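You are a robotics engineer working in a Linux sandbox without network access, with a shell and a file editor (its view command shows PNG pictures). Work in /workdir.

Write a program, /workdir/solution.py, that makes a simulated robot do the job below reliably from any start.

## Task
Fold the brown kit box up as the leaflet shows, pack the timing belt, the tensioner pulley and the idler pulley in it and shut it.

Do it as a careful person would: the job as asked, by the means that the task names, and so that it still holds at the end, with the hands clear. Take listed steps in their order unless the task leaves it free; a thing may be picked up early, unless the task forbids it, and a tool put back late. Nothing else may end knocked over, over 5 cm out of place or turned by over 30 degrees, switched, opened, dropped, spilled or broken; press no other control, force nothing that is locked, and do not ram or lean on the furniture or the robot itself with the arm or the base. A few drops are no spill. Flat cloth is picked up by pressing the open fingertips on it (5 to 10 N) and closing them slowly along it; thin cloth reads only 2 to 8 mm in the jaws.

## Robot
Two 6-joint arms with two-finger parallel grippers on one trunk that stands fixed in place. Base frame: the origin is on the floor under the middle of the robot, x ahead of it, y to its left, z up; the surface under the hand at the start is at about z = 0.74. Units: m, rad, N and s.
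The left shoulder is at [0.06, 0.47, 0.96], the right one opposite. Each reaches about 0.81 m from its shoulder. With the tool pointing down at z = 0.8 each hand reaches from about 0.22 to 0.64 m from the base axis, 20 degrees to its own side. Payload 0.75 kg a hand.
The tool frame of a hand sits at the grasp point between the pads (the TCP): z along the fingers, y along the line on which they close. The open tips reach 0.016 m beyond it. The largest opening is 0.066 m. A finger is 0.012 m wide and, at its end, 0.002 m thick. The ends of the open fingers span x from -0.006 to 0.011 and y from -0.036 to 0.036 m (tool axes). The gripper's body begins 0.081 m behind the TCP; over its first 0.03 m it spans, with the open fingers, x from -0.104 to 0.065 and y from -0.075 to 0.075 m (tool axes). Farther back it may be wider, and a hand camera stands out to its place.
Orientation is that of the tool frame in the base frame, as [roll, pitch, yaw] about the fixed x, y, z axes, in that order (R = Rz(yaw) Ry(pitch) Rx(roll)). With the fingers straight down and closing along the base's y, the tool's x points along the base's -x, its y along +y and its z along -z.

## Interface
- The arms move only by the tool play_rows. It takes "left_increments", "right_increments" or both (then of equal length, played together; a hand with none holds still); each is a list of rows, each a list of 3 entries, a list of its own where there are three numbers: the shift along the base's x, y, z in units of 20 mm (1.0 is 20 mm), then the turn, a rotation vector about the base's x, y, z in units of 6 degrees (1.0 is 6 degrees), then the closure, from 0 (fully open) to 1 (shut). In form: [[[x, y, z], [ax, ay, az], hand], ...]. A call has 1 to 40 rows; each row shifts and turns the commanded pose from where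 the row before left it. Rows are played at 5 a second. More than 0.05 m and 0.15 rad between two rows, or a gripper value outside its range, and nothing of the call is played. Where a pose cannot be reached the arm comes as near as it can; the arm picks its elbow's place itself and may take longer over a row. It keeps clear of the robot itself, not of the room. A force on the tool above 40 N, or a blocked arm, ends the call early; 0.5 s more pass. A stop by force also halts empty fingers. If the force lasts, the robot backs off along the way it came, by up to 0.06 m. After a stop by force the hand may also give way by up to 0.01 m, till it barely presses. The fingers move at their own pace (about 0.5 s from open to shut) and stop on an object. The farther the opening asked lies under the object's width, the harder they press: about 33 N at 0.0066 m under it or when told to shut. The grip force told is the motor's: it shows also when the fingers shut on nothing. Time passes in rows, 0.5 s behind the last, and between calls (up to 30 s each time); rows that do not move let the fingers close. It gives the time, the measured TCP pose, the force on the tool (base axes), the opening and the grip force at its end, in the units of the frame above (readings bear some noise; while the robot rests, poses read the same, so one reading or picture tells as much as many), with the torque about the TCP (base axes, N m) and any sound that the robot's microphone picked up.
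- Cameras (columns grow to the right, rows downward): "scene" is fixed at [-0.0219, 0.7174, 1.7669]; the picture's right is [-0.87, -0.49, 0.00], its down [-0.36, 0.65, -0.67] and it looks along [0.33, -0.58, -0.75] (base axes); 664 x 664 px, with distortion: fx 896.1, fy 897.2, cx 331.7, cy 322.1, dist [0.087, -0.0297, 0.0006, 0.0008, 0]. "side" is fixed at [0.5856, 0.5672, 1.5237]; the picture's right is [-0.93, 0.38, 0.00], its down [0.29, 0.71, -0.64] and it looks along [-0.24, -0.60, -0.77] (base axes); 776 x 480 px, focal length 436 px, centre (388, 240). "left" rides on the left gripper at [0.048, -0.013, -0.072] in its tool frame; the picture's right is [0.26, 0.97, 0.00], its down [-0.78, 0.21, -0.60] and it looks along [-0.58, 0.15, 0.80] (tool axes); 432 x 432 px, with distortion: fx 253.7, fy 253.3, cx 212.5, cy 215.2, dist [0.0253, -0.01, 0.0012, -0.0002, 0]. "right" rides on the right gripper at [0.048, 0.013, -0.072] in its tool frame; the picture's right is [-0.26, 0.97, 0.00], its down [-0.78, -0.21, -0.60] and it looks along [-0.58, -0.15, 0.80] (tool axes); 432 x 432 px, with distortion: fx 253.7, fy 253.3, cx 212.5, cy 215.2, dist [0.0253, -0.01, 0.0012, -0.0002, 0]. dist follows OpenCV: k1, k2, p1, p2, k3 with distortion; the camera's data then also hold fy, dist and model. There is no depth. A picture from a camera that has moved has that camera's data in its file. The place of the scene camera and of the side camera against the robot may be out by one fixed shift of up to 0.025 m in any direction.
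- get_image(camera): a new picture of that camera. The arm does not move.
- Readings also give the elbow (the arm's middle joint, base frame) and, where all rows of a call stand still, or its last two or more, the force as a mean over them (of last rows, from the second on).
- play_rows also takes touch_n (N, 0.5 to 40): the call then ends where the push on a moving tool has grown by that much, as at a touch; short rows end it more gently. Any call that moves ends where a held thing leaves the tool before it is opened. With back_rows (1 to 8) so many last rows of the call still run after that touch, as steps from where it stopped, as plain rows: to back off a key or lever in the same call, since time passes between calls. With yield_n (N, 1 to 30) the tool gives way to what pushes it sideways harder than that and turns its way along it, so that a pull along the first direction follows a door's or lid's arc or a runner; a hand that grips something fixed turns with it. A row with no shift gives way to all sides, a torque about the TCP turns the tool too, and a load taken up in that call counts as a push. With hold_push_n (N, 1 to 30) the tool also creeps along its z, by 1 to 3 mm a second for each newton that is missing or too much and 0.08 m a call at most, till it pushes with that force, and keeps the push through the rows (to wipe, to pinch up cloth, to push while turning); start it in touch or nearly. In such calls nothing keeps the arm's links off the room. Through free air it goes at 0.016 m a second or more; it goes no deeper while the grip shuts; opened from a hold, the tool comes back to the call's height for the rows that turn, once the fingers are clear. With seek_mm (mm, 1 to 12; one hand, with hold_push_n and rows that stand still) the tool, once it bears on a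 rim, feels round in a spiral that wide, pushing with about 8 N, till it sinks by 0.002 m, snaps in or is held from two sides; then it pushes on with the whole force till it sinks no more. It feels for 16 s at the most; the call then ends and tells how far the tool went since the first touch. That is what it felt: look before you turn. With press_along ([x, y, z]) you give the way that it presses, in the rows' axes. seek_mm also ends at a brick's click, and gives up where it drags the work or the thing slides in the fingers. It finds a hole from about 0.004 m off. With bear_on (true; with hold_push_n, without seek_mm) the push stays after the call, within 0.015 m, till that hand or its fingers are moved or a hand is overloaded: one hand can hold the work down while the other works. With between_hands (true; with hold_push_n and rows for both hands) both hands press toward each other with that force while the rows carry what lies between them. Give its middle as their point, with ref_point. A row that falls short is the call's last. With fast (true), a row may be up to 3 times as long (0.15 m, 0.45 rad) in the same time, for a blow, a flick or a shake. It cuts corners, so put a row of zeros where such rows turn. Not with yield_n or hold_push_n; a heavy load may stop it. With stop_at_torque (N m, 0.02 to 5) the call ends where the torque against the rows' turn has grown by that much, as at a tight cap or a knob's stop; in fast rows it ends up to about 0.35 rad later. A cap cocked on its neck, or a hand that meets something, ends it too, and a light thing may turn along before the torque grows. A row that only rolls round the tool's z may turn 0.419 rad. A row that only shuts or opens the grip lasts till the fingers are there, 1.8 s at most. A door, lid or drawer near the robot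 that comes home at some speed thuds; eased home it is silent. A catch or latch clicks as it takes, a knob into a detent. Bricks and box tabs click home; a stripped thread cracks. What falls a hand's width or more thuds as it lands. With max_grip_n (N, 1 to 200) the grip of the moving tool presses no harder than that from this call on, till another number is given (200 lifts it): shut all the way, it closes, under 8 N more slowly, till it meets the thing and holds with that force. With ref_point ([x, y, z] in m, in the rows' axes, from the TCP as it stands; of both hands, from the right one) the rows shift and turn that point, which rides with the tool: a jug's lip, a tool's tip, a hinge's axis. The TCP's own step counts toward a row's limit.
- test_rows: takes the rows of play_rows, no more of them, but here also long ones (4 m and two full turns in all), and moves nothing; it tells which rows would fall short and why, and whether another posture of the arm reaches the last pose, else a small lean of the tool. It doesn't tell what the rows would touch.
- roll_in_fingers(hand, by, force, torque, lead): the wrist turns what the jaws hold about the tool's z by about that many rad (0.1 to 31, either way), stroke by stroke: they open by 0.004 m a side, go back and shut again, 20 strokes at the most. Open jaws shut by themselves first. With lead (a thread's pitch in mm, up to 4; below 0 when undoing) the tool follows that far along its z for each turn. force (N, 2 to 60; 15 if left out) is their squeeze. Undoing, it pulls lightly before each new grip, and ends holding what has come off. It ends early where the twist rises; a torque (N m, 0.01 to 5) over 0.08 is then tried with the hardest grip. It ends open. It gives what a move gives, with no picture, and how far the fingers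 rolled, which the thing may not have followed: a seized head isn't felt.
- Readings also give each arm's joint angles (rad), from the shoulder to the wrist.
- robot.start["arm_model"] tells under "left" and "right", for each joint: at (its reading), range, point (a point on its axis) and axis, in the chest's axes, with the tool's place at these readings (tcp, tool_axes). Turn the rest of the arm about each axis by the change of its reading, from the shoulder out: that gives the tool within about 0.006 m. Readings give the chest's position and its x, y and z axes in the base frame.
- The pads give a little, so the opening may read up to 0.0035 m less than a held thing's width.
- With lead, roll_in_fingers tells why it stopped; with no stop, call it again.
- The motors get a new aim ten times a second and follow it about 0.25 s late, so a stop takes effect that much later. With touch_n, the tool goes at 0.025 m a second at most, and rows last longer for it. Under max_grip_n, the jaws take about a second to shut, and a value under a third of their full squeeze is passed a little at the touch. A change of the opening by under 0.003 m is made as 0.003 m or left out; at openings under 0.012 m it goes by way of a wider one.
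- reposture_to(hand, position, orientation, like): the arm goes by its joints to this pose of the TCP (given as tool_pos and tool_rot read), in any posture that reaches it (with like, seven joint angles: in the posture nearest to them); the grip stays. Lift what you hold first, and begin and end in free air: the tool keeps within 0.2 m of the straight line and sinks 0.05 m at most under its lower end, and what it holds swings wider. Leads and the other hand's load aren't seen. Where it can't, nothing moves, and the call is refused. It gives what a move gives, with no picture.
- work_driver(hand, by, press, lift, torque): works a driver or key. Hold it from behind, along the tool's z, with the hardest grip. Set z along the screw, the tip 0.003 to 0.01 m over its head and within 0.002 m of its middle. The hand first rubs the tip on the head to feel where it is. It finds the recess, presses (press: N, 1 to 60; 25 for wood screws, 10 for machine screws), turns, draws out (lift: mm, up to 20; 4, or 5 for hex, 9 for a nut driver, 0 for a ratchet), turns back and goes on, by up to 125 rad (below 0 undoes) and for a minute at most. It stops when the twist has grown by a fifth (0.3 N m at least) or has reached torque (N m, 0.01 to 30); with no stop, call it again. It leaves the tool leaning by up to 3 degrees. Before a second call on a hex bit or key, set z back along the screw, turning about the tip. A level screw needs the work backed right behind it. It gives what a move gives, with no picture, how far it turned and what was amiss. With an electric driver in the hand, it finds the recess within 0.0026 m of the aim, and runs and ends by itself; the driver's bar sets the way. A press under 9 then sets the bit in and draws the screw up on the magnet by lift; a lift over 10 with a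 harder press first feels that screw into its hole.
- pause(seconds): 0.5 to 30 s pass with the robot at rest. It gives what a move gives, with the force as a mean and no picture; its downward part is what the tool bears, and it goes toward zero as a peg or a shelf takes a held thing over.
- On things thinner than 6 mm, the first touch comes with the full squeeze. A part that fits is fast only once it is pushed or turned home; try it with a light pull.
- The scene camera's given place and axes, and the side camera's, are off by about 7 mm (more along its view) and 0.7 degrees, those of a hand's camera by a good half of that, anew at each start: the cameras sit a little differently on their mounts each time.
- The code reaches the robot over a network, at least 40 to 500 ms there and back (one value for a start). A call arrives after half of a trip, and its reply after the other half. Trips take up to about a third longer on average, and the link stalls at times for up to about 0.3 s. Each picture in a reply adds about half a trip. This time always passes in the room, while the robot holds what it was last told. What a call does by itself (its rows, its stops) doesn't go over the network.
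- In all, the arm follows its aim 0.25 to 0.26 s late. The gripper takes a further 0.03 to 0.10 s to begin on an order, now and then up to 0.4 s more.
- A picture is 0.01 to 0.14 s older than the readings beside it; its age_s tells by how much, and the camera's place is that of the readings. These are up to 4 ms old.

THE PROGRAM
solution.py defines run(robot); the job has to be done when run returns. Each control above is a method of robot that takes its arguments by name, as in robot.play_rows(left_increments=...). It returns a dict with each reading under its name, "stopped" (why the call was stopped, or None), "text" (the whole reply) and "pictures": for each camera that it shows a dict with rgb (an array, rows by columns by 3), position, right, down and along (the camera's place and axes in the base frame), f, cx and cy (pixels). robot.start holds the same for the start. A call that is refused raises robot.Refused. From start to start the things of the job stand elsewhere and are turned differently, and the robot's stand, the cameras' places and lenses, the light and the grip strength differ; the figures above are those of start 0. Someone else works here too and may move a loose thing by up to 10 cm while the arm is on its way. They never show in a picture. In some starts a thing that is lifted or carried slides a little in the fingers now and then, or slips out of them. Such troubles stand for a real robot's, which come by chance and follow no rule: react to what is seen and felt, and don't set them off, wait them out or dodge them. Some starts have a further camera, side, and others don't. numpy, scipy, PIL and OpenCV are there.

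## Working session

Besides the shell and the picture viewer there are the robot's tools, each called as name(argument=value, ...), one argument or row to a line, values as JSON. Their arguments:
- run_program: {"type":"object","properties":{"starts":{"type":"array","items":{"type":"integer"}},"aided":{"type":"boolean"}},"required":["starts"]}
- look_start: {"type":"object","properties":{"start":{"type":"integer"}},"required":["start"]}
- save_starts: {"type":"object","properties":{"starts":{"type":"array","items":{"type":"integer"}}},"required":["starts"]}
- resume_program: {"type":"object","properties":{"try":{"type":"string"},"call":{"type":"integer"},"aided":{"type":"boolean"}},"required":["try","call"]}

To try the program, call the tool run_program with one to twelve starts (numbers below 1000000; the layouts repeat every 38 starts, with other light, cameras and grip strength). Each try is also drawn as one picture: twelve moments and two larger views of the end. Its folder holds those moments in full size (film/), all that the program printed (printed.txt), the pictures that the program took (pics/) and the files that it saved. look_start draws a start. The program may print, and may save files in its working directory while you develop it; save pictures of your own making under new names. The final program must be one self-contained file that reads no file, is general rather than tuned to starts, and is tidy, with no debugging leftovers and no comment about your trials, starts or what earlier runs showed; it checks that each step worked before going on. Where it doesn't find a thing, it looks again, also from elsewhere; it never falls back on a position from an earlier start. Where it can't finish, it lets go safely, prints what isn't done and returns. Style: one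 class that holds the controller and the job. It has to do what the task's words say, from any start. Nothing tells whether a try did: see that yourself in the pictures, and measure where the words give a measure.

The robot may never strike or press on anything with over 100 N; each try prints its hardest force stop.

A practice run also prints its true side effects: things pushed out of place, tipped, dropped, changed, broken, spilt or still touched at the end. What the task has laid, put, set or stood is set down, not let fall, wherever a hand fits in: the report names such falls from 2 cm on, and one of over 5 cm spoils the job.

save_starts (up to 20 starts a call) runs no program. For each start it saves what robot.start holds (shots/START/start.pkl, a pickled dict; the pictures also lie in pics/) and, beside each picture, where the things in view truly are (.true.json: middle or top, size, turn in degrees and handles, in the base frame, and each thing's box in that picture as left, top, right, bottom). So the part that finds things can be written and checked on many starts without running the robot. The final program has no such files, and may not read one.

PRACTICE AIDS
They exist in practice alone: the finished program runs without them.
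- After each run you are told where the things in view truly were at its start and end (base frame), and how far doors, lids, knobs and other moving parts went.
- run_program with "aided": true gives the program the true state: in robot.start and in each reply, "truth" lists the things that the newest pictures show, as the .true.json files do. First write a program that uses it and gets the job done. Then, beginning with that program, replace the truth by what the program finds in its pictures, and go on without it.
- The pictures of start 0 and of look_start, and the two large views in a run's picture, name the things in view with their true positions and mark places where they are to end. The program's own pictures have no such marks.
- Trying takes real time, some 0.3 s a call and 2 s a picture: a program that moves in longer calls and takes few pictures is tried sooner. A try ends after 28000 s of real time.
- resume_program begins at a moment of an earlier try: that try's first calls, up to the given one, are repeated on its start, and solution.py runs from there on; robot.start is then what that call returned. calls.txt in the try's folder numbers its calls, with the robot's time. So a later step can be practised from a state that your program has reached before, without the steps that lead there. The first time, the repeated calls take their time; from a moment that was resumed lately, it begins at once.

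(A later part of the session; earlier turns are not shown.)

```bash
cd /workdir && for r in 119 161 218 232; do awk '/^16 lock/,/^17 /' runs/065_start$r/log.txt | grep 'seat_tabs\|click' | cut -c7-100; echo; done; awk '/^28 shut/,/seen/' runs/065_start232/log.txt | cut -c7-190;  awk '/^28 shut/,/seen/' runs/065_start161/log.txt | tail -n +8| cut -c7-190
```

```text
.seat_tabs:996 F[  3.1 -87.3   7.5] e[3.  0.9 0.5] F[ 3  4 -4] g8.3 | box [-2  2] 0 fw90 wt70 
.seat_tabs:1000 F[  3.1 -87.3   7.6] e[3.  0.9 1.1] F[-1  1  9] g8.3 | box [-2  2] 0 fw90 wt70
.seat_tabs:1000 F[  3.3 -87.3   7.5] e[3.1 0.9 1.5] F[ 1  2 15] g8.3 | box [-2  2] 0 fw90 wt70
.seat_tabs:1000 F[  3.3 -87.4   7.5] e[3.1 0.8 2.1] F[ 2  2 22] g8.3 | box [-2  2] 0 fw90 wt71
.seat_tabs:1000 F[  3.3 -87.4   7.4] e[3.1 0.8 2.5] F[ 0  2 25] g8.3 | box [-2  2] 0 fw90 wt72
.seat_tabs:1000 F[  3.4 -87.5   7.2] e[3.2 0.7 2.7] F[ 0  1 30] g8.3 | box [-2  2] 0 fw90 wt74
.seat_tabs:1000 F[  3.3 -87.7   6.8] e[3.1 0.5 2.8] F[ 1  0 33] g8.3 | box [-2  2] 0 fw90 wt77
heard: click, click
.seat_tabs:1000 F[  3.3 -87.8   6.4] e[3.1 0.4 3. ] F[ 0  0 39] g8.3 | box [-2  2] 0 fw90 wt80
.seat_tabs:1001 F[  1.5 -88.5   6.1] e[ 1.5 -0.2 -0.3] F[ 4  4 -2] g24.2 | box [-3  2] -1 fw90

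.seat_tabs:996 F[  1.8 -85.2   9.9] e[1.8 3.1 3. ] F[5 7 0] g8.3 | box [-2  4] 0 fw90 wt71 iw1
.seat_tabs:1000 F[  1.8 -85.1   9.7] e[1.7 3.1 3.2] F[-1  0  9] g8.3 | box [-2  4] 0 fw90 wt71
.seat_tabs:1000 F[  1.7 -85.1   9.7] e[1.6 3.1 3.7] F[ 1  4 14] g8.3 | box [-2  4] 0 fw90 wt71
.seat_tabs:1000 F[  1.7 -84.9   9.4] e[1.6 3.2 3.9] F[ 1  1 18] g8.3 | box [-2  4] 1 fw90 wt73
.seat_tabs:1000 F[  1.6 -84.9   9.2] e[1.5 3.2 4.3] F[ 0  1 24] g8.3 | box [-2  4] 1 fw90 wt75
heard: click, click
.seat_tabs:1000 F[  1.7 -84.8   8.4] e[1.6 3.3 3.9] F[-2 -1 29] g8.3 | box [-2  4] 1 fw90 wt80
.seat_tabs:1001 F[  0.5 -87.4   8.9] e[0.5 0.9 0.4] F[ 3  4 -2] g24.5 | box [-2  4] 1 fw90 wt8

.seat_tabs:996 F[  0.8 -86.8  10.1] e[0.8 1.3 3.1] F[3 5 0] g8.3 | box [-2  3] 0 fw90 wt71 iw1
.seat_tabs:1000 F[  0.8 -86.8  10. ] e[0.8 1.3 3.5] F[-3  0  8] g8.3 | box [-2  3] 1 fw90 wt71
.seat_tabs:1000 F[  0.9 -86.8   9.7] e[0.9 1.3 3.7] F[ 1  3 15] g8.6 | box [-2  3] 1 fw90 wt72
.seat_tabs:1000 F[  0.8 -86.9   9.2] e[0.8 1.2 3.7] F[ 1  1 19] g8.6 | box [-2  3] 1 fw90 wt76
heard: click, click
.seat_tabs:1000 F[  1.2 -86.8   8.6] e[1.1 1.3 3.6] F[ 0  2 23] g8.6 | box [-2  3] 1 fw90 wt80
.seat_tabs:1001 F[  0.9 -91.1   8.7] e[ 1.  -2.9  0.1] F[ 3  3 -3] g24.4 | box [-2  3] 1 fw90 

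.seat_tabs:996 F[  3.3 -89.2   7.9] e[ 3.3 -1.   0.9] F[ 4  2 -1] g8.3 | box [ 0 -1] -0 fw90 w
.seat_tabs:1000 F[  3.4 -89.3   8. ] e[ 3.4 -1.1  1.5] F[-2 -2 10] g8.3 | box [ 0 -1] -0 fw90 
.seat_tabs:1000 F[  3.6 -89.4   8.1] e[ 3.5 -1.2  2.1] F[ 1 -1 18] g8.3 | box [ 0 -1] -0 fw90 
.seat_tabs:1000 F[  3.5 -89.5   8.1] e[ 3.5 -1.3  2.6] F[-4 -4 22] g8.3 | box [ 0 -1] -0 fw90 
.seat_tabs:1000 F[  3.7 -89.6   7.9] e[ 3.6 -1.4  2.9] F[-3 -4 26] g8.3 | box [ 0 -1] -0 fw90 
.seat_tabs:1000 F[  3.7 -89.7   7.7] e[ 3.6 -1.5  3.2] F[-1 -2 33] g8.3 | box [ 0 -1] -0 fw90 
.seat_tabs:1001 F[  2.4 -89.8   7.1] e[ 2.4 -1.5 -0.6] F[ 1  1 -2] g24.4 | box [ 0 -1] -0 fw90
.seat_tabs:996 F[  1.  -87.5   6.7] e[ 1.   0.8 -0.3] F[5 5 0] g8.3 | box [-1  0] -0 fw90 wt80
.seat_tabs:1000 F[  1.1 -87.6   6.8] e[1.1 0.6 0.3] F[3 3 8] g8.3 | box [-1  0] -0 fw90 wt80 i
.seat_tabs:1000 F[  1.2 -87.7   6.9] e[1.1 0.5 0.9] F[ 1  1 13] g8.3 | box [-1  0] -0 fw90 wt8
.seat_tabs:1000 F[  1.3 -87.8   6.9] e[1.2 0.4 1.4] F[ 0  1 21] g8.3 | box [-1  0] -0 fw90 wt8
.seat_tabs:1000 F[  1.4 -87.9   7. ] e[1.3 0.3 2. ] F[-2  0 26] g8.3 | box [-1  0] -0 fw90 wt8
heard: click, click
.seat_tabs:1000 F[  1.4 -87.9   7. ] e[1.3 0.3 2.6] F[-1  1 31] g8.3 | box [-1  0] -0 fw90 wt8
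.seat_tabs:1001 F[ -0.5 -89.1   6.2] e[-0.4 -0.8 -0.9] F[ 2  3 -3] g24.1 | box [-1  0] -0 fw90

t_lid  t=1300
.bring_lid_over:1167 F[  -1.7 -107.1   30.7] e[-1.6 -2.1 -1.3] F[-3 -4  3] g0.0 | box [0 0] -1 fw89 wt82 iw97 bw38 lid7 flap64 sN90 feN90 beN86 wN91 sF89 beF91
.bring_lid_over:1168 F[ -0.5 -95.6  31.2] e[-0.5 -0.6 -0.8] F[-4 -2  2] g0.0 | box [0 0] -1 fw89 wt82 iw97 bw38 lid7 flap64 sN90 feN90 beN86 wN91 sF89 beF91
.bring_lid_over:1169 B[ -0.6 305.1  51.4] e[-0.5  0.6  0.2] F[ 4  1 -3] g66.0 | box [0 0] -1 fw90 wt82 iw97 bw38 lid7 flap64 sN90 feN90 wN91 sF89 beF91 wF94
.bring_lid_over:1170 B[ 3.3 68.9 60.7] e[3.1 0.9 3. ] F[-1  3 -2] g65.7 | box [0 0] -1 fw90 wt82 iw97 bw90 lid56 flap64 feN90 beN90 wN91 beF91 wF94
.bring_lid_over:1171 F[   3.3 -139.3   32.3] e[3.3 0.7 0.2] F[ 4  2 -4] g0.0 | box [0 0] -1 fw90 wt82 iw97 bw90 lid56 flap64 feN90 beN90 wN91 beF91 wF94
.tuck_flap:1181 B[ 3.3 63.5 55.9] e[ 3.2 -1.   3.4] F[-4  6  3] g66.0 | box [ 0 -1] -1 fw90 wt82 iw97 bw90 lid67 flap64 feN90 beN90 wN91 beF91 wF94
.tuck_flap:1184 F[  -0.8 -109.9   85.2] e[-0.7  0.5 -0.9] F[-4 -4  2] g0.0 | box [ 0 -1] -1 fw90 wt82 iw97 bw90 lid68 flap64 feN90 beN90 wN91 beF91 wF94
.tuck_flap:1187 F[  3.3 -79.4  56.7] e[3.2 0.9 2.1] F[ 0 -2  2] g0.0 B[ 4.8 58.3 55.3] e[ 4.6 -4.1  6.6] F[-5  6  3] g66.0 | box [ 1 -4] -1 fw90 wt82 iw97 bw90 lid72 flap108 feN90 beN9
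.tuck_flap:1190 B[ 4.9 58.1 55.6] e[ 4.6 -3.8  8. ] F[-6  8  6] g65.7 | box [ 1 -5] -1 fw90 wt82 iw97 bw90 lid73 flap108 feN90 beN90 wN91 beF91 wF94
.tuck_flap:1190 B[ 4.8 57.5 56.5] e[ 4.5 -4.1 10. ] F[-5  9  7] g65.3 | box [ 1 -5] -1 fw90 wt82 iw97 bw90 lid73 flap108 feN90 beN90 wN91 beF91 wF94
.tuck_flap:1190 B[ 5.3 56.2 57. ] e[ 5.1 -5.  11.6] F[-6  9  8] g65.3 | box [ 2 -6] -1 fw90 wt82 iw97 bw91 lid73 flap108 feN90 beN90 wN91 beF91 wF94
.tuck_flap:1190 B[ 6.5 54.2 57.4] e[ 6.1 -6.6 13.2] F[-6 10 10] g65.3 | box [ 2 -8] -1 fw90 wt82 iw97 bw91 lid74 flap110 feN90 beN90 wN91 beF91 wF94
.tuck_flap:1190 B[ 6.7 53.8 58.1] e[ 6.3 -6.7 15. ] F[-7  9 11] g65.3 | box [ 2 -9] -1 fw90 wt82 iw97 bw91 lid74 flap111 feN90 beN90 wN91 beF91 wF94
.tuck_flap:1190 B[ 7.9 51.1 57.6] e[ 7.3 -9.3 16.7] F[-3  8 12] g65.3 | box [  3 -11] -1 fw90 wt82 iw97 bw91 lid74 flap114 feN90 beN90 wN91 beF91 wF94
.tuck_flap:1190 B[ 7.9 49.3 55.1] e[  7.3 -11.1  16.3] F[2 1 9] g66.0 | box [  4 -13] -2 fw90 wt82 iw97 bw90 lid77 flap118 feN90 beN90 wN91 beF91 wF94
.tuck_flap:1190 B[ 8.  48.7 52.8] e[  7.4 -11.7  16.2] F[ 2  1 12] g66.0 | box [  4 -13] -2 fw90 wt82 iw97 bw90 lid78 flap121 feN90 beN90 wN91 beF91 wF94
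.tuck_flap:1191 F[  4.8 -95.2  56.7] e[4.7 0.2 0.2] F[ 4  3 -4] g0.0 | box [  4 -13] -1 fw89 wt82 iw97 bw88 lid89 flap90 feN90 beN89 wN91 beF91 wF94
.press_lid:1202 F[  0.4 -60.8  63. ] e[ 0.4  0.  -1.3] F[2 0 2] g0.0 | box [  4 -13] -1 fw89 wt82 iw97 bw87 lid91 flap88 feN90 beN89 wN91 beF90 wF94
.press_lid:1206 F[  0.4 -61.8  52.8] e[ 0.4 -0.3 -0.8] F[1 1 2] g0.0 | box [  4 -13] -1 fw89 wt82 iw97 bw87 lid92 flap88 feN90 beN89 wN91 beF90 wF94
.press_lid:1208 F[  0.1 -61.8  49.4] e[ 0.1 -0.3 -1.6] F[-1  0  2] g0.0 | box [  4 -13] -1 fw89 wt82 iw97 bw88 lid93 flap87 feN90 beN89 wN91 beF90 wF94
.press_lid:1212 B[ 2.2 92.1 77.1] e[ 2.1 -0.2 -0.4] F[ 4 -4 -2] g66.0 | box [  3 -13] -1 fw90 wt82 iw97 bw88 lid94 flap85 feN90 beN89 wN91 beF90 wF94
.press_lid:1213 F[  1.7 -60.6  71.5] e[1.7 0.8 0.5] F[ 1  0 -3] g0.0 | box [  3 -13] -1 fw90 wt82 iw97 bw88 lid94 flap85 feN90 beN89 wN91 beF90 wF94
n [  4 -13  -1] bw89 lid93 flap70(85) wF81(94) [0 0
.tuck_flap:1184 F[  -0.5 -109.9   85.6] e[-0.5  0.5 -0.4] F[-5 -3  2] g0.0 | box [-2 -1] 0 fw90 wt81 iw98 bw90 lid70 flap64 feN90 beN90 wN94 beF90 wF91
.tuck_flap:1187 F[  4.8 -80.5  56.1] e[ 4.6 -0.2  1.6] F[ 0 -2  2] g0.0 B[ 3.  60.7 51.8] e[ 2.8 -1.7  3.1] F[-6  9  2] g66.0 | box [-2 -3] 0 fw90 wt81 iw98 bw90 lid77 flap107 feN90 be
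.tuck_flap:1190 B[ 3.  60.7 51.6] e[ 2.8 -1.4  4. ] F[-6  9  3] g65.8 | box [-2 -3] 0 fw90 wt81 iw98 bw90 lid78 flap107 feN90 beN90 wN94 beF90 wF91
.tuck_flap:1190 B[ 3.1 60.4 50.9] e[ 2.9 -1.2  4.4] F[-6  9  5] g66.0 | box [-2 -3] 0 fw90 wt81 iw98 bw90 lid79 flap108 feN90 beN90 wN94 beF90 wF91
.tuck_flap:1190 B[ 3.3 60.  50.2] e[ 3.1 -1.3  4.8] F[-7 10  4] g65.6 | box [-2 -3] 0 fw90 wt81 iw98 bw90 lid81 flap107 feN90 beN90 wN94 beF90 wF91
.tuck_flap:1191 F[  2.7 -94.   56. ] e[ 2.7  1.4 -0.4] F[ 3  4 -4] g0.0 | box [-2 -4] 0 fw89 wt81 iw98 bw90 lid81 flap96 feN90 beN90 wN94 beF90 wF91
.press_lid:1202 F[  0.3 -61.1  64.4] e[ 0.3 -0.3  0.1] F[0 0 3] g0.0 | box [-2 -4] 0 fw90 wt81 iw98 bw90 lid84 flap94 feN90 beN90 sF89 beF90 wF91
.press_lid:1206 F[  0.3 -61.8  53.5] e[ 0.3 -0.4 -0.2] F[1 1 3] g0.0 | box [-2 -4] 0 fw90 wt81 iw98 bw90 lid89 flap92 feN90 beN90 sF89 beF90 wF91
.press_lid:1208 F[  0.3 -62.3  50. ] e[ 0.3 -0.8 -1. ] F[0 1 4] g0.0 | box [-2 -4] 0 fw90 wt81 iw98 bw90 lid90 flap90 feN90 beN90 sF89 beF90 wF91
.press_lid:1212 B[ 2.1 92.8 76.3] e[ 2.1  0.5 -1.2] F[ 5 -4 -2] g66.0 | box [-2 -6] 0 fw90 wt81 iw98 bw90 lid91 flap89 feN90 beN90 sF89 beF90 wF91
.press_lid:1213 F[  2.4 -61.6  71.5] e[ 2.3 -0.2  0.5] F[ 0  1 -3] g0.0 | box [-2 -6] 0 fw90 wt81 iw98 bw90 lid92 flap89 feN90 beN90 sF89 beF90 wF91
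n [ 0 -6 -1] bw90 lid91 flap69(89) beN84(90) wF84(91) [-1  0
```

```bash
cd /workdir && for r in 059_start0 059_start16 065_start161 065_start218 065_start232; do grep 'pick_up_ear:' runs/$r/log.txt | awk '{print}' | sed 's/ g6.*//; s/ *.pick_up_ear:[0-9]* F//; s/e\[[^]]*\]//' | awk 'NR%6!=1 && NR%6!=0 {printf "%s", $0} NR%6==0{print ""}'; done | tr -s ' '; cat tools/tt.py
```

```text
[-118. -122.2 2.9] F[-1 0 8][-114.7 -117.8 3.8] F[0 1 0][-114.2 -117.3 3.1] F[ -6 -11 6][-114.2 -117.2 2.9] F[ -8 -13 9]
[ 116.6 -121. 4.4] F[-3 -2 7][ 116.3 -115.7 5.3] F[ 5 0 -1][ 116.7 -115.3 4.7] F[ -4 -10 3][ 117.7 -114.7 4.7] F[ -7 -11 4]
[-118.4 -121.3 3.5] F[-2 0 8][-117.2 -120.2 4. ] F[ 1 -1 2][-114. -116.1 5.2] F[-5 -6 2][-113.6 -115.8 4.4] F[ -5 -12 5]
[ 115.1 -122.2 2.6] F[-9 -4 7][ 117.8 -118.1 3.7] F[ 6 2 -2][ 117.2 -115.6 3.1] F[-8 -7 3][ 117.6 -115.3 3.1] F[-8 -8 4]
[-118.4 -121.7 2.5] F[0 0 6][-117.2 -120.3 3.3] F[-1 -4 8][-116.5 -118.2 3.4] F[-5 -9 4][-116.3 -118.1 3. ] F[ -7 -11 7]
[ 117.2 -120.9 3.5] F[ 0 0 10][ 117.9 -115.8 4. ] F[4 0 1][ 118.6 -115.4 3.9] F[-10 -10 8][ 119.1 -115.1 3.8] F[-11 -9 7]
[-120. -122.6 2.4] F[-3 -2 8][-116.9 -118.3 3.5] F[ 0 -1 3][-116.8 -117.7 2.8] F[ -6 -12 8][-116.7 -117.5 2.6] F[ -7 -13 4]
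[ 117.8 -119.7 4.2] F[2 1 9][ 117.3 -116.4 4.3] F[-4 -5 5][ 117.4 -116.1 4.2] F[ -7 -10 2][ 117.7 -116. 4.2] F[-6 -9 4]
[-118.4 -121.5 1.6] F[1 1 7][-118. -121.3 1.9] F[-3 -9 18][-118. -121.2 1.8] F[ -6 -14 20][-117.8 -121.1 1.9] F[ -6 -16 21]
[ 115.6 -121.3 3.7] F[-6 -1 8][ 116.8 -114.5 4.5] F[ 4 -1 -1][ 117.6 -114.7 4. ] F[-7 -9 3][ 118. -114.3 3.8] F[-10 -10 5]
"""tt.py run [cams=..] [i,j]: tracker against truth"""
import sys,time; sys.path.insert(0,'/workdir/tools')
from ds import *
opt=dict(a.split('=') for a in sys.argv[1:] if '=' in a)
for k in opt:
    if k.isupper(): setattr(S,k,eval(opt[k]))
tiles=[]; allp=[]; alla=[]
for run in [a for a in sys.argv[1:] if '=' not in a]:
    D=load(run); known={n:0.0 for n in S.PANELS}; K=[]
    for i,d in enumerate(D):
        for n in d['watch']: known[n]=np.nan
        known.update({n:a for n,a in d['folds'].items() if np.isfinite(a)}); K.append(dict(known))
    for i,d in enumerate(D):
        if 'i' in opt and str(i) not in opt['i'].split(','): continue
        s=job(d['state']); src=d; T=K[i]
        if 'fail' in opt:
            if not i or not d['watch']: continue
            src=D[i-1]; T=K[i-1]; s.box=src['box']+[0.002,-0.002,0.01]
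        if 'shift' in opt: r=np.random.default_rng(i); a=r.uniform(0,6.28); s.box=s.box+[0.1*np.cos(a),0.1*np.sin(a),r.uniform(-.3,.3)]
        P=[p for p in src['pictures'] if p['name'] not in opt.get('no','').split(',')]; before=dict(s.folds)
        t=time.time(); s.fit_box(P,d['watch'],d.get('former') or {n:a if np.isfinite(a) else before[n] for n,a in K[max(i-1,0)].items()}); t=time.time()-t
        e=np.r_[s.local([*src['box'][:2],0.74])[:2]*-1,np.degrees(s.box[2]-src['box'][2])*s.sense]; allp.append(e)
        w=' '.join(f"{S.short(n)}{s.folds[n]:.0f}/{T[n]:.0f}" for n in d['watch']); alla+=[s.folds[n]-T[n] for n in d['watch']]
        o=' '.join(f"{S.short(n)}{s.folds[n]:.0f}/{T[n]:.0f}" for n in list(S.PANELS)[1:] if n not in d['watch'] and abs(s.folds[n]-T[n])>3.5)
        if 'q' not in opt or np.abs(e).max()>3 or any(abs(s.folds[n]-T[n])>4 for n in d['watch']): print(f"{run} {i:2d} {d['step']:16s} {t:.1f}s",e.round(1),w,'|',o)
        if 'draw' in opt: tiles+=[crop(s,p,draw(s,p,2 if p['name'] not in S.HANDS else 1),2) for p in P]
print('pose mean',np.mean(allp,0).round(1),'sd',np.std(allp,0).round(1),'angles median',np.nanmedian(np.abs(alla)).round(1),'max',np.nanmax(np.abs(alla)).round(1))
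if tiles: mont(tiles,'/workdir/v/a.png',4,432)
```

```bash
cd /workdir && wc -l src/*.py && cat src/00_head.py src/10_arm.py
```

```text
  178 src/00_head.py
  165 src/10_arm.py
  217 src/20_cam.py
   67 src/25_track.py
   56 src/27_items.py
  123 src/30_touch.py
  419 src/40_fold.py
  132 src/50_pack.py
   95 src/70_job.py
  105 src/90_dev.py
    4 src/99_run.py
 1561 total
"""Folds the kit box up, packs the belt and the two pulleys in it and shuts it."""
import re
from contextlib import suppress
from typing import NamedTuple

import cv2
import numpy as np
from scipy.spatial.transform import Rotation

HANDS = ("left", "right")
BENCH = 0.74
UP = np.array([0.0, 0.0, 1.0])
MM = 0.001

# The arms: shoulder, links, and how far each joint trails its command.
SHOULDER = {"left": np.array([0.06, 0.47, 0.96]), "right": np.array([0.06, -0.47, 0.96])}
UPPER_ARM, CRANK, FOREARM, HAND = 0.3059, 0.1974, 0.300, 0.1997
JOINT_LAG = np.array([5.4, 2.7, 2.6, 1.3, 1.3, 3.8]) * 1e-3
JOINT_STIFFNESS = np.array([250.0, 265.0, 227.0, 40.0, 40.0, 20.0])
OPENING = 0.066
TIP = np.array([0.0025, 0.0, 0.016])

# How far a fixed camera may be out (shift, turn), and a hand's (shift and turn on the tool, six joints, shoulder).
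ERROR_SIZES = np.repeat([0.02, 0.015], 3), np.repeat([0.006, 0.01, 0.012, 0.03, 0.002], 3)
# The left hand's views of the blank, mirrored for the right one: place, lean of the fingers, roll.
SURVEY = (((-0.04, 0.16, 0.07), (0.0, -0.1), 0.0), ((-0.02, 0.12, 0.01), (0.0, -0.5), 1.3),
          ((-0.09, 0.14, 0.03), (-0.3, -0.3), 0.6), ((0.00, 0.13, 0.00), (0.4, -0.1), -0.9),
          ((-0.03, 0.10, 0.03), (0.1, -0.3), -1.8), ((-0.05, 0.12, 0.01), (0.2, -0.1), -3.1))

# The blank, in mm.  Box frame: u across, v from the front wall to the lid, w up.
CARD = 3.0
HALF = [(0, -193.4), (90.8, -193.4), (93.8, -146.3), (93.8, -139.6), (99, -139.6), (99, -148.9),
        (132.6, -148.9), (143, -128), (143, -88.2), (144.7, -88.2), (144.7, 88.2), (143, 88.2),
        (143, 124.6), (132.8, 144.9), (94, 144.9), (105, 151), (118, 165), (132, 189), (132, 291.2),
        (92, 306.8), (92, 312.6), (87.5, 312.6), (75.8, 352.8), (0, 352.8)]
OUTLINE = [(u, v, 0) for u, v in HALF] + [(-u, v, 0) for u, v in HALF[::-1]]
RIM = [((0, -193.4), (32, -193.4)), ((91, -191), (93.3, -151)), ((102, -148.9), (130, -148.9)),
       ((134.5, -145), (142, -130)), ((142.9, -125), (142.9, -92)), ((144.7, -85), (144.7, 85)),
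       ((142.9, 92), (142.9, 121)), ((142, 126.5), (134.5, 141.5)), ((130, 144.9), (103, 144.9)),
       ((132, 192), (132, 289)), ((130, 292), (96, 305.3)), ((86.5, 316), (76.5, 350.5)),
       ((72, 352.8), (0, 352.8))]


U, V, W = np.eye(3)
NEAR, FAR = -1, 1


def panel_table():
    """For each panel: the one it hangs on, a point of its crease, the way out from there, its corners when flat."""
    def both(*half):
        return [*half, *((-u, v) for u, v in half[::-1])]

    panels = {"base": (None, (0, -93.1), (0, 1), both((96.5, -91.6), (96.5, 91.6))),
              "front wall": ("base", (0, -91.6), (0, -1), both((98, -139.6), (98, -91.6))),
              "wall top": ("front wall", (0, -139.6), (0, -1), both((93.8, -146.3), (93.8, -139.6))),
              "inner wall": ("wall top", (0, -146.3), (0, -1), both((90.8, -193.4), (93.8, -146.3))),
              "back wall": ("base", (0, 91.6), (0, 1), both((98, 91.6), (98, 139.6))),
              "lid": ("back wall", (0, 139.6), (0, 1), both((92, 139.6), (92, 312.6))),
              "flap": ("lid", (0, 312.6), (0, 1), both((87.5, 312.6), (75.8, 352.8)))}
    for s in (NEAR, FAR):
        for name, parent, crease, out, corners in (
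                ("side", "base", (96.5, 0), (1, 0), [(96.5, -88.2), (144.7, -88.2), (144.7, 88.2), (96.5, 88.2)]),
                ("front ear", ("side", s), (121, -88.2), (0, -1),
                 [(99, -148.9), (132.6, -148.9), (143, -128), (143, -88.2), (99, -88.2)]),
                ("back ear", ("side", s), (121, 88.2), (0, 1),
                 [(99, 88.2), (143, 88.2), (143, 124.6), (132.8, 144.9), (99, 144.9)]),
                ("wing", "lid", (92, 226), (1, 0), [(92, 145), (105, 151), (118, 165), (132, 189), (132, 291.2), (92, 306.8)])):
            panels[name, s] = (parent, (s * crease[0], crease[1]), (s * out[0], out[1]),
                               [(s * u, v) for u, v in corners][::s])
    return {name: (parent, np.array([*crease, CARD / 2]), np.array([*out, 0.0]), np.array(corners))
            for name, (parent, crease, out, corners) in panels.items()}


PANELS = panel_table()
ROLLED = {"front wall": 89.5, "wall top": 81, "inner wall": 98,
          **{(name, k): 90 for name in ("side", "front ear") for k in (NEAR, FAR)}}
EDGE_WEIGHT, CHANGE_COST = 2.5, 15.0


class Part(NamedTuple):
    """A thing to pack: the hand on whose side it lies, its width and length (m), and the grip that it takes (N)."""
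    hand: str
    width: float
    length: float
    grip: float


BELT, TENSIONER, IDLER = "timing belt", "tensioner pulley", "idler pulley"
PARTS = {BELT: Part("left", 0.043, 0.137, 14), TENSIONER: Part("right", 0.054, 0.054, 25),
         IDLER: Part("right", 0.048, 0.048, 25)}
PART_HEIGHT, SLEEVE, RING = 0.022, 0.090, (0.0115, 0.0208)


def unit(v):
    v = np.asarray(v, float)
    return v / np.linalg.norm(v)


def cos_sin(degrees):
    return np.cos(np.radians(degrees)), np.sin(np.radians(degrees))


def blend(keys, steps):
    """The values on the way from the first of these keys through the others, in so many steps each."""
    keys = np.array(keys, float)
    return [a + (b - a) * k / steps for a, b in zip(keys, keys[1:]) for k in range(1, steps + 1)]


def climb(score, x, ways, steps):
    """Raises a score by steps of these sizes along these ways."""
    best = score(x)
    for step in steps:
        for way in ways:
            for sign in (1, -1):
                while (new := score(x + sign * step * way)) > best:
                    x, best = x + sign * step * way, new
    return x


def turn(rotvec):
    return cv2.Rodrigues(np.asarray(rotvec, float))[0]


def rotvec(R):
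    return Rotation.from_matrix(R).as_rotvec()


def rot_z(a):
    c, s = np.cos(a), np.sin(a)
    return np.array([[c, -s, 0], [s, c, 0], [0, 0, 1.0]])


def rot_y(a):
    c, s = np.cos(a), np.sin(a)
    return np.array([[c, 0, s], [0, 1.0, 0], [-s, 0, c]])


def tool_axes(fingers, closing):
    """The tool's orientation, from the way that its fingers point and the line on which they close."""
    z = unit(fingers)
    y = unit(np.asarray(closing, float) - z * (z @ closing))
    return np.column_stack([np.cross(y, z), y, z])


class Pose(NamedTuple):
    """Where a tool is to be, how hard it is to push there (N) and, if that is to change, its opening."""
    p: np.ndarray
    R: np.ndarray
    push: np.ndarray = np.zeros(3)
    gap: float = None

    def shifted(self, by):
        return self._replace(p=self.p + by)

    def drawn_back(self, by):
        return self.shifted(-by * self.R[:, 2])

    def turned(self, Q, centre):
        return self._replace(p=centre + Q @ (self.p - centre), R=Q @ self.R)


class Trouble(Exception):
    """A step didn't work."""


class KitBoxJob:
    def __init__(self, robot):
        self.robot, self.mishaps = robot, (Trouble, robot.Refused)
        self.reading = dict(robot.start)
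        self.command, self.goal, self.aim, self.slack, self.trim = {}, {}, {}, {}, {}
        self.gap, self.unsure = {h: OPENING for h in HANDS}, set()
        self.fixed = [c for c in ("scene", "side") if c in robot.start["pictures"]]
        self.errors = {c: np.zeros(15 if c in HANDS else 6) for c in (*HANDS, *self.fixed)}
        self.card_colour = {c: (0.66, 150) for c in self.errors}
        self.box = None
        self.sense, self.front, self.back = 1, "right", "left"
        self.folds = {name: 0.0 for name in PANELS}
        self.sightings, self.pins, self.locked, self.packed, self.clicks = [], {}, set(), set(), 0

    # ---------------------------------------------------------------- kinematics

    @staticmethod
    def forward(hand, q):
        upper = rot_z(q[0]) @ rot_y(q[1] + CRANK)
        fore = rot_z(q[0]) @ rot_y(q[1] + q[2])
        R = fore @ rot_z(q[3]) @ rot_y(q[4]) @ rot_z(q[5])
        return SHOULDER[hand] + upper[:, 2] * UPPER_ARM + fore[:, 2] * FOREARM + R[:, 2] * HAND, R

    @staticmethod
    def inverse(hand, p, R):
        """The joint angles for a pose; the arm points at a wrist place that it cannot reach."""
        w = p - R[:, 2] * HAND - SHOULDER[hand]
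        bend = np.arccos(np.clip((w @ w - UPPER_ARM ** 2 - FOREARM ** 2) / (2 * UPPER_ARM * FOREARM), -1, 1))
        waist = np.arctan2(w[1], w[0])
        lean = (np.arctan2(np.hypot(w[0], w[1]), w[2])
                - np.arctan2(FOREARM * np.sin(bend), UPPER_ARM + FOREARM * np.cos(bend)))
        M = (rot_z(waist) @ rot_y(lean + bend)).T @ R
        return np.array([waist, lean - CRANK, bend + CRANK, np.arctan2(M[1, 2], M[0, 2]),
                         np.arccos(np.clip(M[2, 2], -1, 1)), np.arctan2(M[2, 1], -M[2, 0])])

    def jacobian(self, hand, q):
        p = self.forward(hand, q)[0]
        return np.column_stack([(self.forward(hand, q + d)[0] - p) / 1e-5 for d in np.eye(6) * 1e-5])

    def read_pose(self, hand):
        return (np.array(self.reading[hand + "_tool_pos"]),
                Rotation.from_euler("xyz", self.reading[hand + "_tool_rot"]).as_matrix())

    def joints(self, hand):
        return self.inverse(hand, *self.read_pose(hand))

    def corrected(self, hand, q, errors=None):
        """Where the tool truly is when its joints read q."""
        e = self.errors[hand] if errors is None else errors
        p, R = self.forward(hand, q + e[6:12])
        return p + e[12:15], R

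    def pose(self, hand):
        return self.corrected(hand, self.joints(hand))

    def joints_for(self, hand, p, R):
        e = self.errors[hand]
        return self.inverse(hand, p - e[12:15], R) - e[6:12]

    # -------------------------------------------------------------------- motion

    def note(self, reply):
        self.reading.update(reply)
        self.clicks += sum(line.count("click") for line in re.findall("heard: .*", reply.get("text") or ""))
        return reply

    def reset(self, hand):
        """Brings an arm to its resting pose and posture, from where its commands are known exactly."""
        p, R = self.rest_pose(hand)
        self.note(self.robot.reposture_to(hand=hand, position=p.tolist(), like=list(self.robot.start[hand + "_joint angles"]),
                                          orientation=Rotation.from_matrix(R).as_euler("xyz").tolist()))
        self.command[hand], self.goal[hand], self.aim[hand] = (p, R), Pose(*self.pose(hand)), self.joints(hand)
        self.slack[hand], self.trim[hand] = np.zeros(6), np.zeros(3)
        self.unsure.discard(hand)

    @staticmethod
    def rest_pose(hand):
        return SHOULDER[hand] * [0, 1, 0] + [0.33, 0, 0.98], tool_axes(-UP, [0, 1, 0])

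    @staticmethod
    def sag(q):
        """How far each joint gives way to the arm's weight."""
        fore = rot_y(q[1] + q[2])
        wrist = fore @ rot_z(q[3])
        lever = np.cross(UP, (wrist @ rot_y(q[4]))[:, 2])
        return 1e-3 * np.array([0, 17.3 * np.sin(q[1] + CRANK) + 9.7 * fore[0, 2] + 2.8 * lever[1], 11.3 * fore[0, 2],
                                6.5 * lever @ fore[:, 2], 3.9 * lever @ wrist[:, 1], 0])

    def command_for(self, hand, pose):
        """What to command for a pose, against sag and friction and to push as hard as it says."""
        q = self.joints_for(hand, pose.p + self.trim[hand], pose.R)
        self.slack[hand] = np.clip(self.slack[hand] + (q - self.aim[hand]) / 0.001, -1, 1)
        self.goal[hand], self.aim[hand] = pose._replace(gap=None), q
        self.gap[hand] = self.gap[hand] if pose.gap is None else pose.gap
        lead = self.jacobian(hand, q).T @ pose.push / JOINT_STIFFNESS - self.sag(q)
        return self.forward(hand, q + lead + self.slack[hand] * (JOINT_LAG + 0.44 * np.abs(lead)))

    def rows_for(self, ways):
        """The rows for ways of poses, {hand: [Pose, ...]}, and for each row the index of the pose it leads to."""
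        rows, index = {hand: [] for hand in ways}, []
        for i in range(max(map(len, ways.values()))):
            steps = {}
            for hand, way in ways.items():
                (p0, R0), (p, R) = self.command[hand], self.command_for(hand, way[min(i, len(way) - 1)])
                steps[hand], self.command[hand] = (p - p0, rotvec(R @ R0.T)), (p, R)
            n = 1 + int(max(max(np.linalg.norm(d) / 0.045, np.linalg.norm(w) / 0.145) for d, w in steps.values()))
            index += [i] * n
            for hand, (d, w) in steps.items():
                closure = float(np.clip(1 - self.gap[hand] / OPENING, 0, 1))
                rows[hand] += [[(d / n / 0.02).tolist(), (w / n / np.radians(6)).tolist(), closure]] * n
        return rows, index

    def play(self, ways, retries=3, **options):
        """Plays ways of poses, and goes on where card has only brushed both fingers."""
        ways = {hand: [pose._replace(gap=self.gap[hand]) if pose.gap is None and i == 0 else pose
                       for i, pose in enumerate(way)] for hand, way in ways.items()}
        rows, index = self.rows_for(ways)
        for first in range(0, len(index), 40):
            reply = self.note(self.robot.play_rows(**{h + "_increments": r[first:first + 40] for h, r in rows.items()},
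                                                   **options))
            if reply["stopped"] or "out of reach" in reply["text"]:
                break
        else:
            return
        row = re.search(r"row (\d+)", reply["text"])
        done = index[min(first + (int(row[1]) - 1 if row else 0), len(index) - 1)]
        for hand in HANDS if reply["stopped"] else ways:
            self.aim[hand] = self.joints(hand)
            self.command[hand] = self.forward(hand, self.aim[hand] - self.sag(self.aim[hand]))
            self.unsure.add(hand)
        for hand in ways:
            self.goal[hand] = Pose(*self.pose(hand))
        if "left the tool" not in str(reply["stopped"]) or not retries:
            raise Trouble(reply["stopped"] or "a pose is out of reach")
        rest = {hand: way[min(done, len(way) - 1):] for hand, way in ways.items()}
        self.play({**{hand: [self.goal[hand]] for hand in HANDS}, **rest}, retries - 1, **options)

    def between(self, hand, poses, step):
        """The way from the hand's goal through these poses, cut into rows."""
        p0, R0 = self.goal[hand][:2]
        way = []
        for p, R, *rest in poses:
            w = rotvec(R @ R0.T)
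            n = int(max(1, np.ceil(np.linalg.norm(p - p0) / step), np.ceil(np.linalg.norm(w) / 0.12)))
            way += [Pose(p0 + (p - p0) * k / n, turn(w * k / n) @ R0, *rest) for k in range(1, n + 1)]
            p0, R0 = p, R
        return way

    def move(self, hand, *poses, step=0.025, **options):
        self.play({hand: self.between(hand, poses, step)}, **options)

    def move_both(self, step=0.025, **ways):
        self.play({hand: self.between(hand, way, step) for hand, way in ways.items()})

    def swing(self, hand, p, R):
        """The way to a pose by the joints, for long turns in free air."""
        start, goal = self.joints_for(hand, *self.goal[hand][:2]), self.joints_for(hand, p, R)
        n = int(np.ceil(np.abs((goal - start) / [0.05, 0.05, 0.06, 0.07, 0.07, 0.09]).max())) + 1
        return [self.corrected(hand, start + (goal - start) * k / n) for k in range(1, n + 1)]

    def learn(self, hand, gain=0.7):
        """In free air: takes the hand's miss into the moves to come."""
        p, R = self.pose(hand)
        miss = self.goal[hand].p - p
        if hand in self.unsure:
            self.command[hand] = self.command[hand][0] - miss, R @ self.goal[hand].R.T @ self.command[hand][1]
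            self.unsure.remove(hand)
        else:
            self.trim[hand] = np.clip(self.trim[hand] + gain * miss, -0.005, 0.005)

    def set_grip(self, hand, gap, **options):
        self.play({hand: [self.goal[hand]._replace(gap=gap)] * 2}, **options)

    def opening(self, hand):
        return self.reading[hand + "_finger_gap"]

    def wait(self, seconds):
        self.note(self.robot.pause(seconds=seconds))
```

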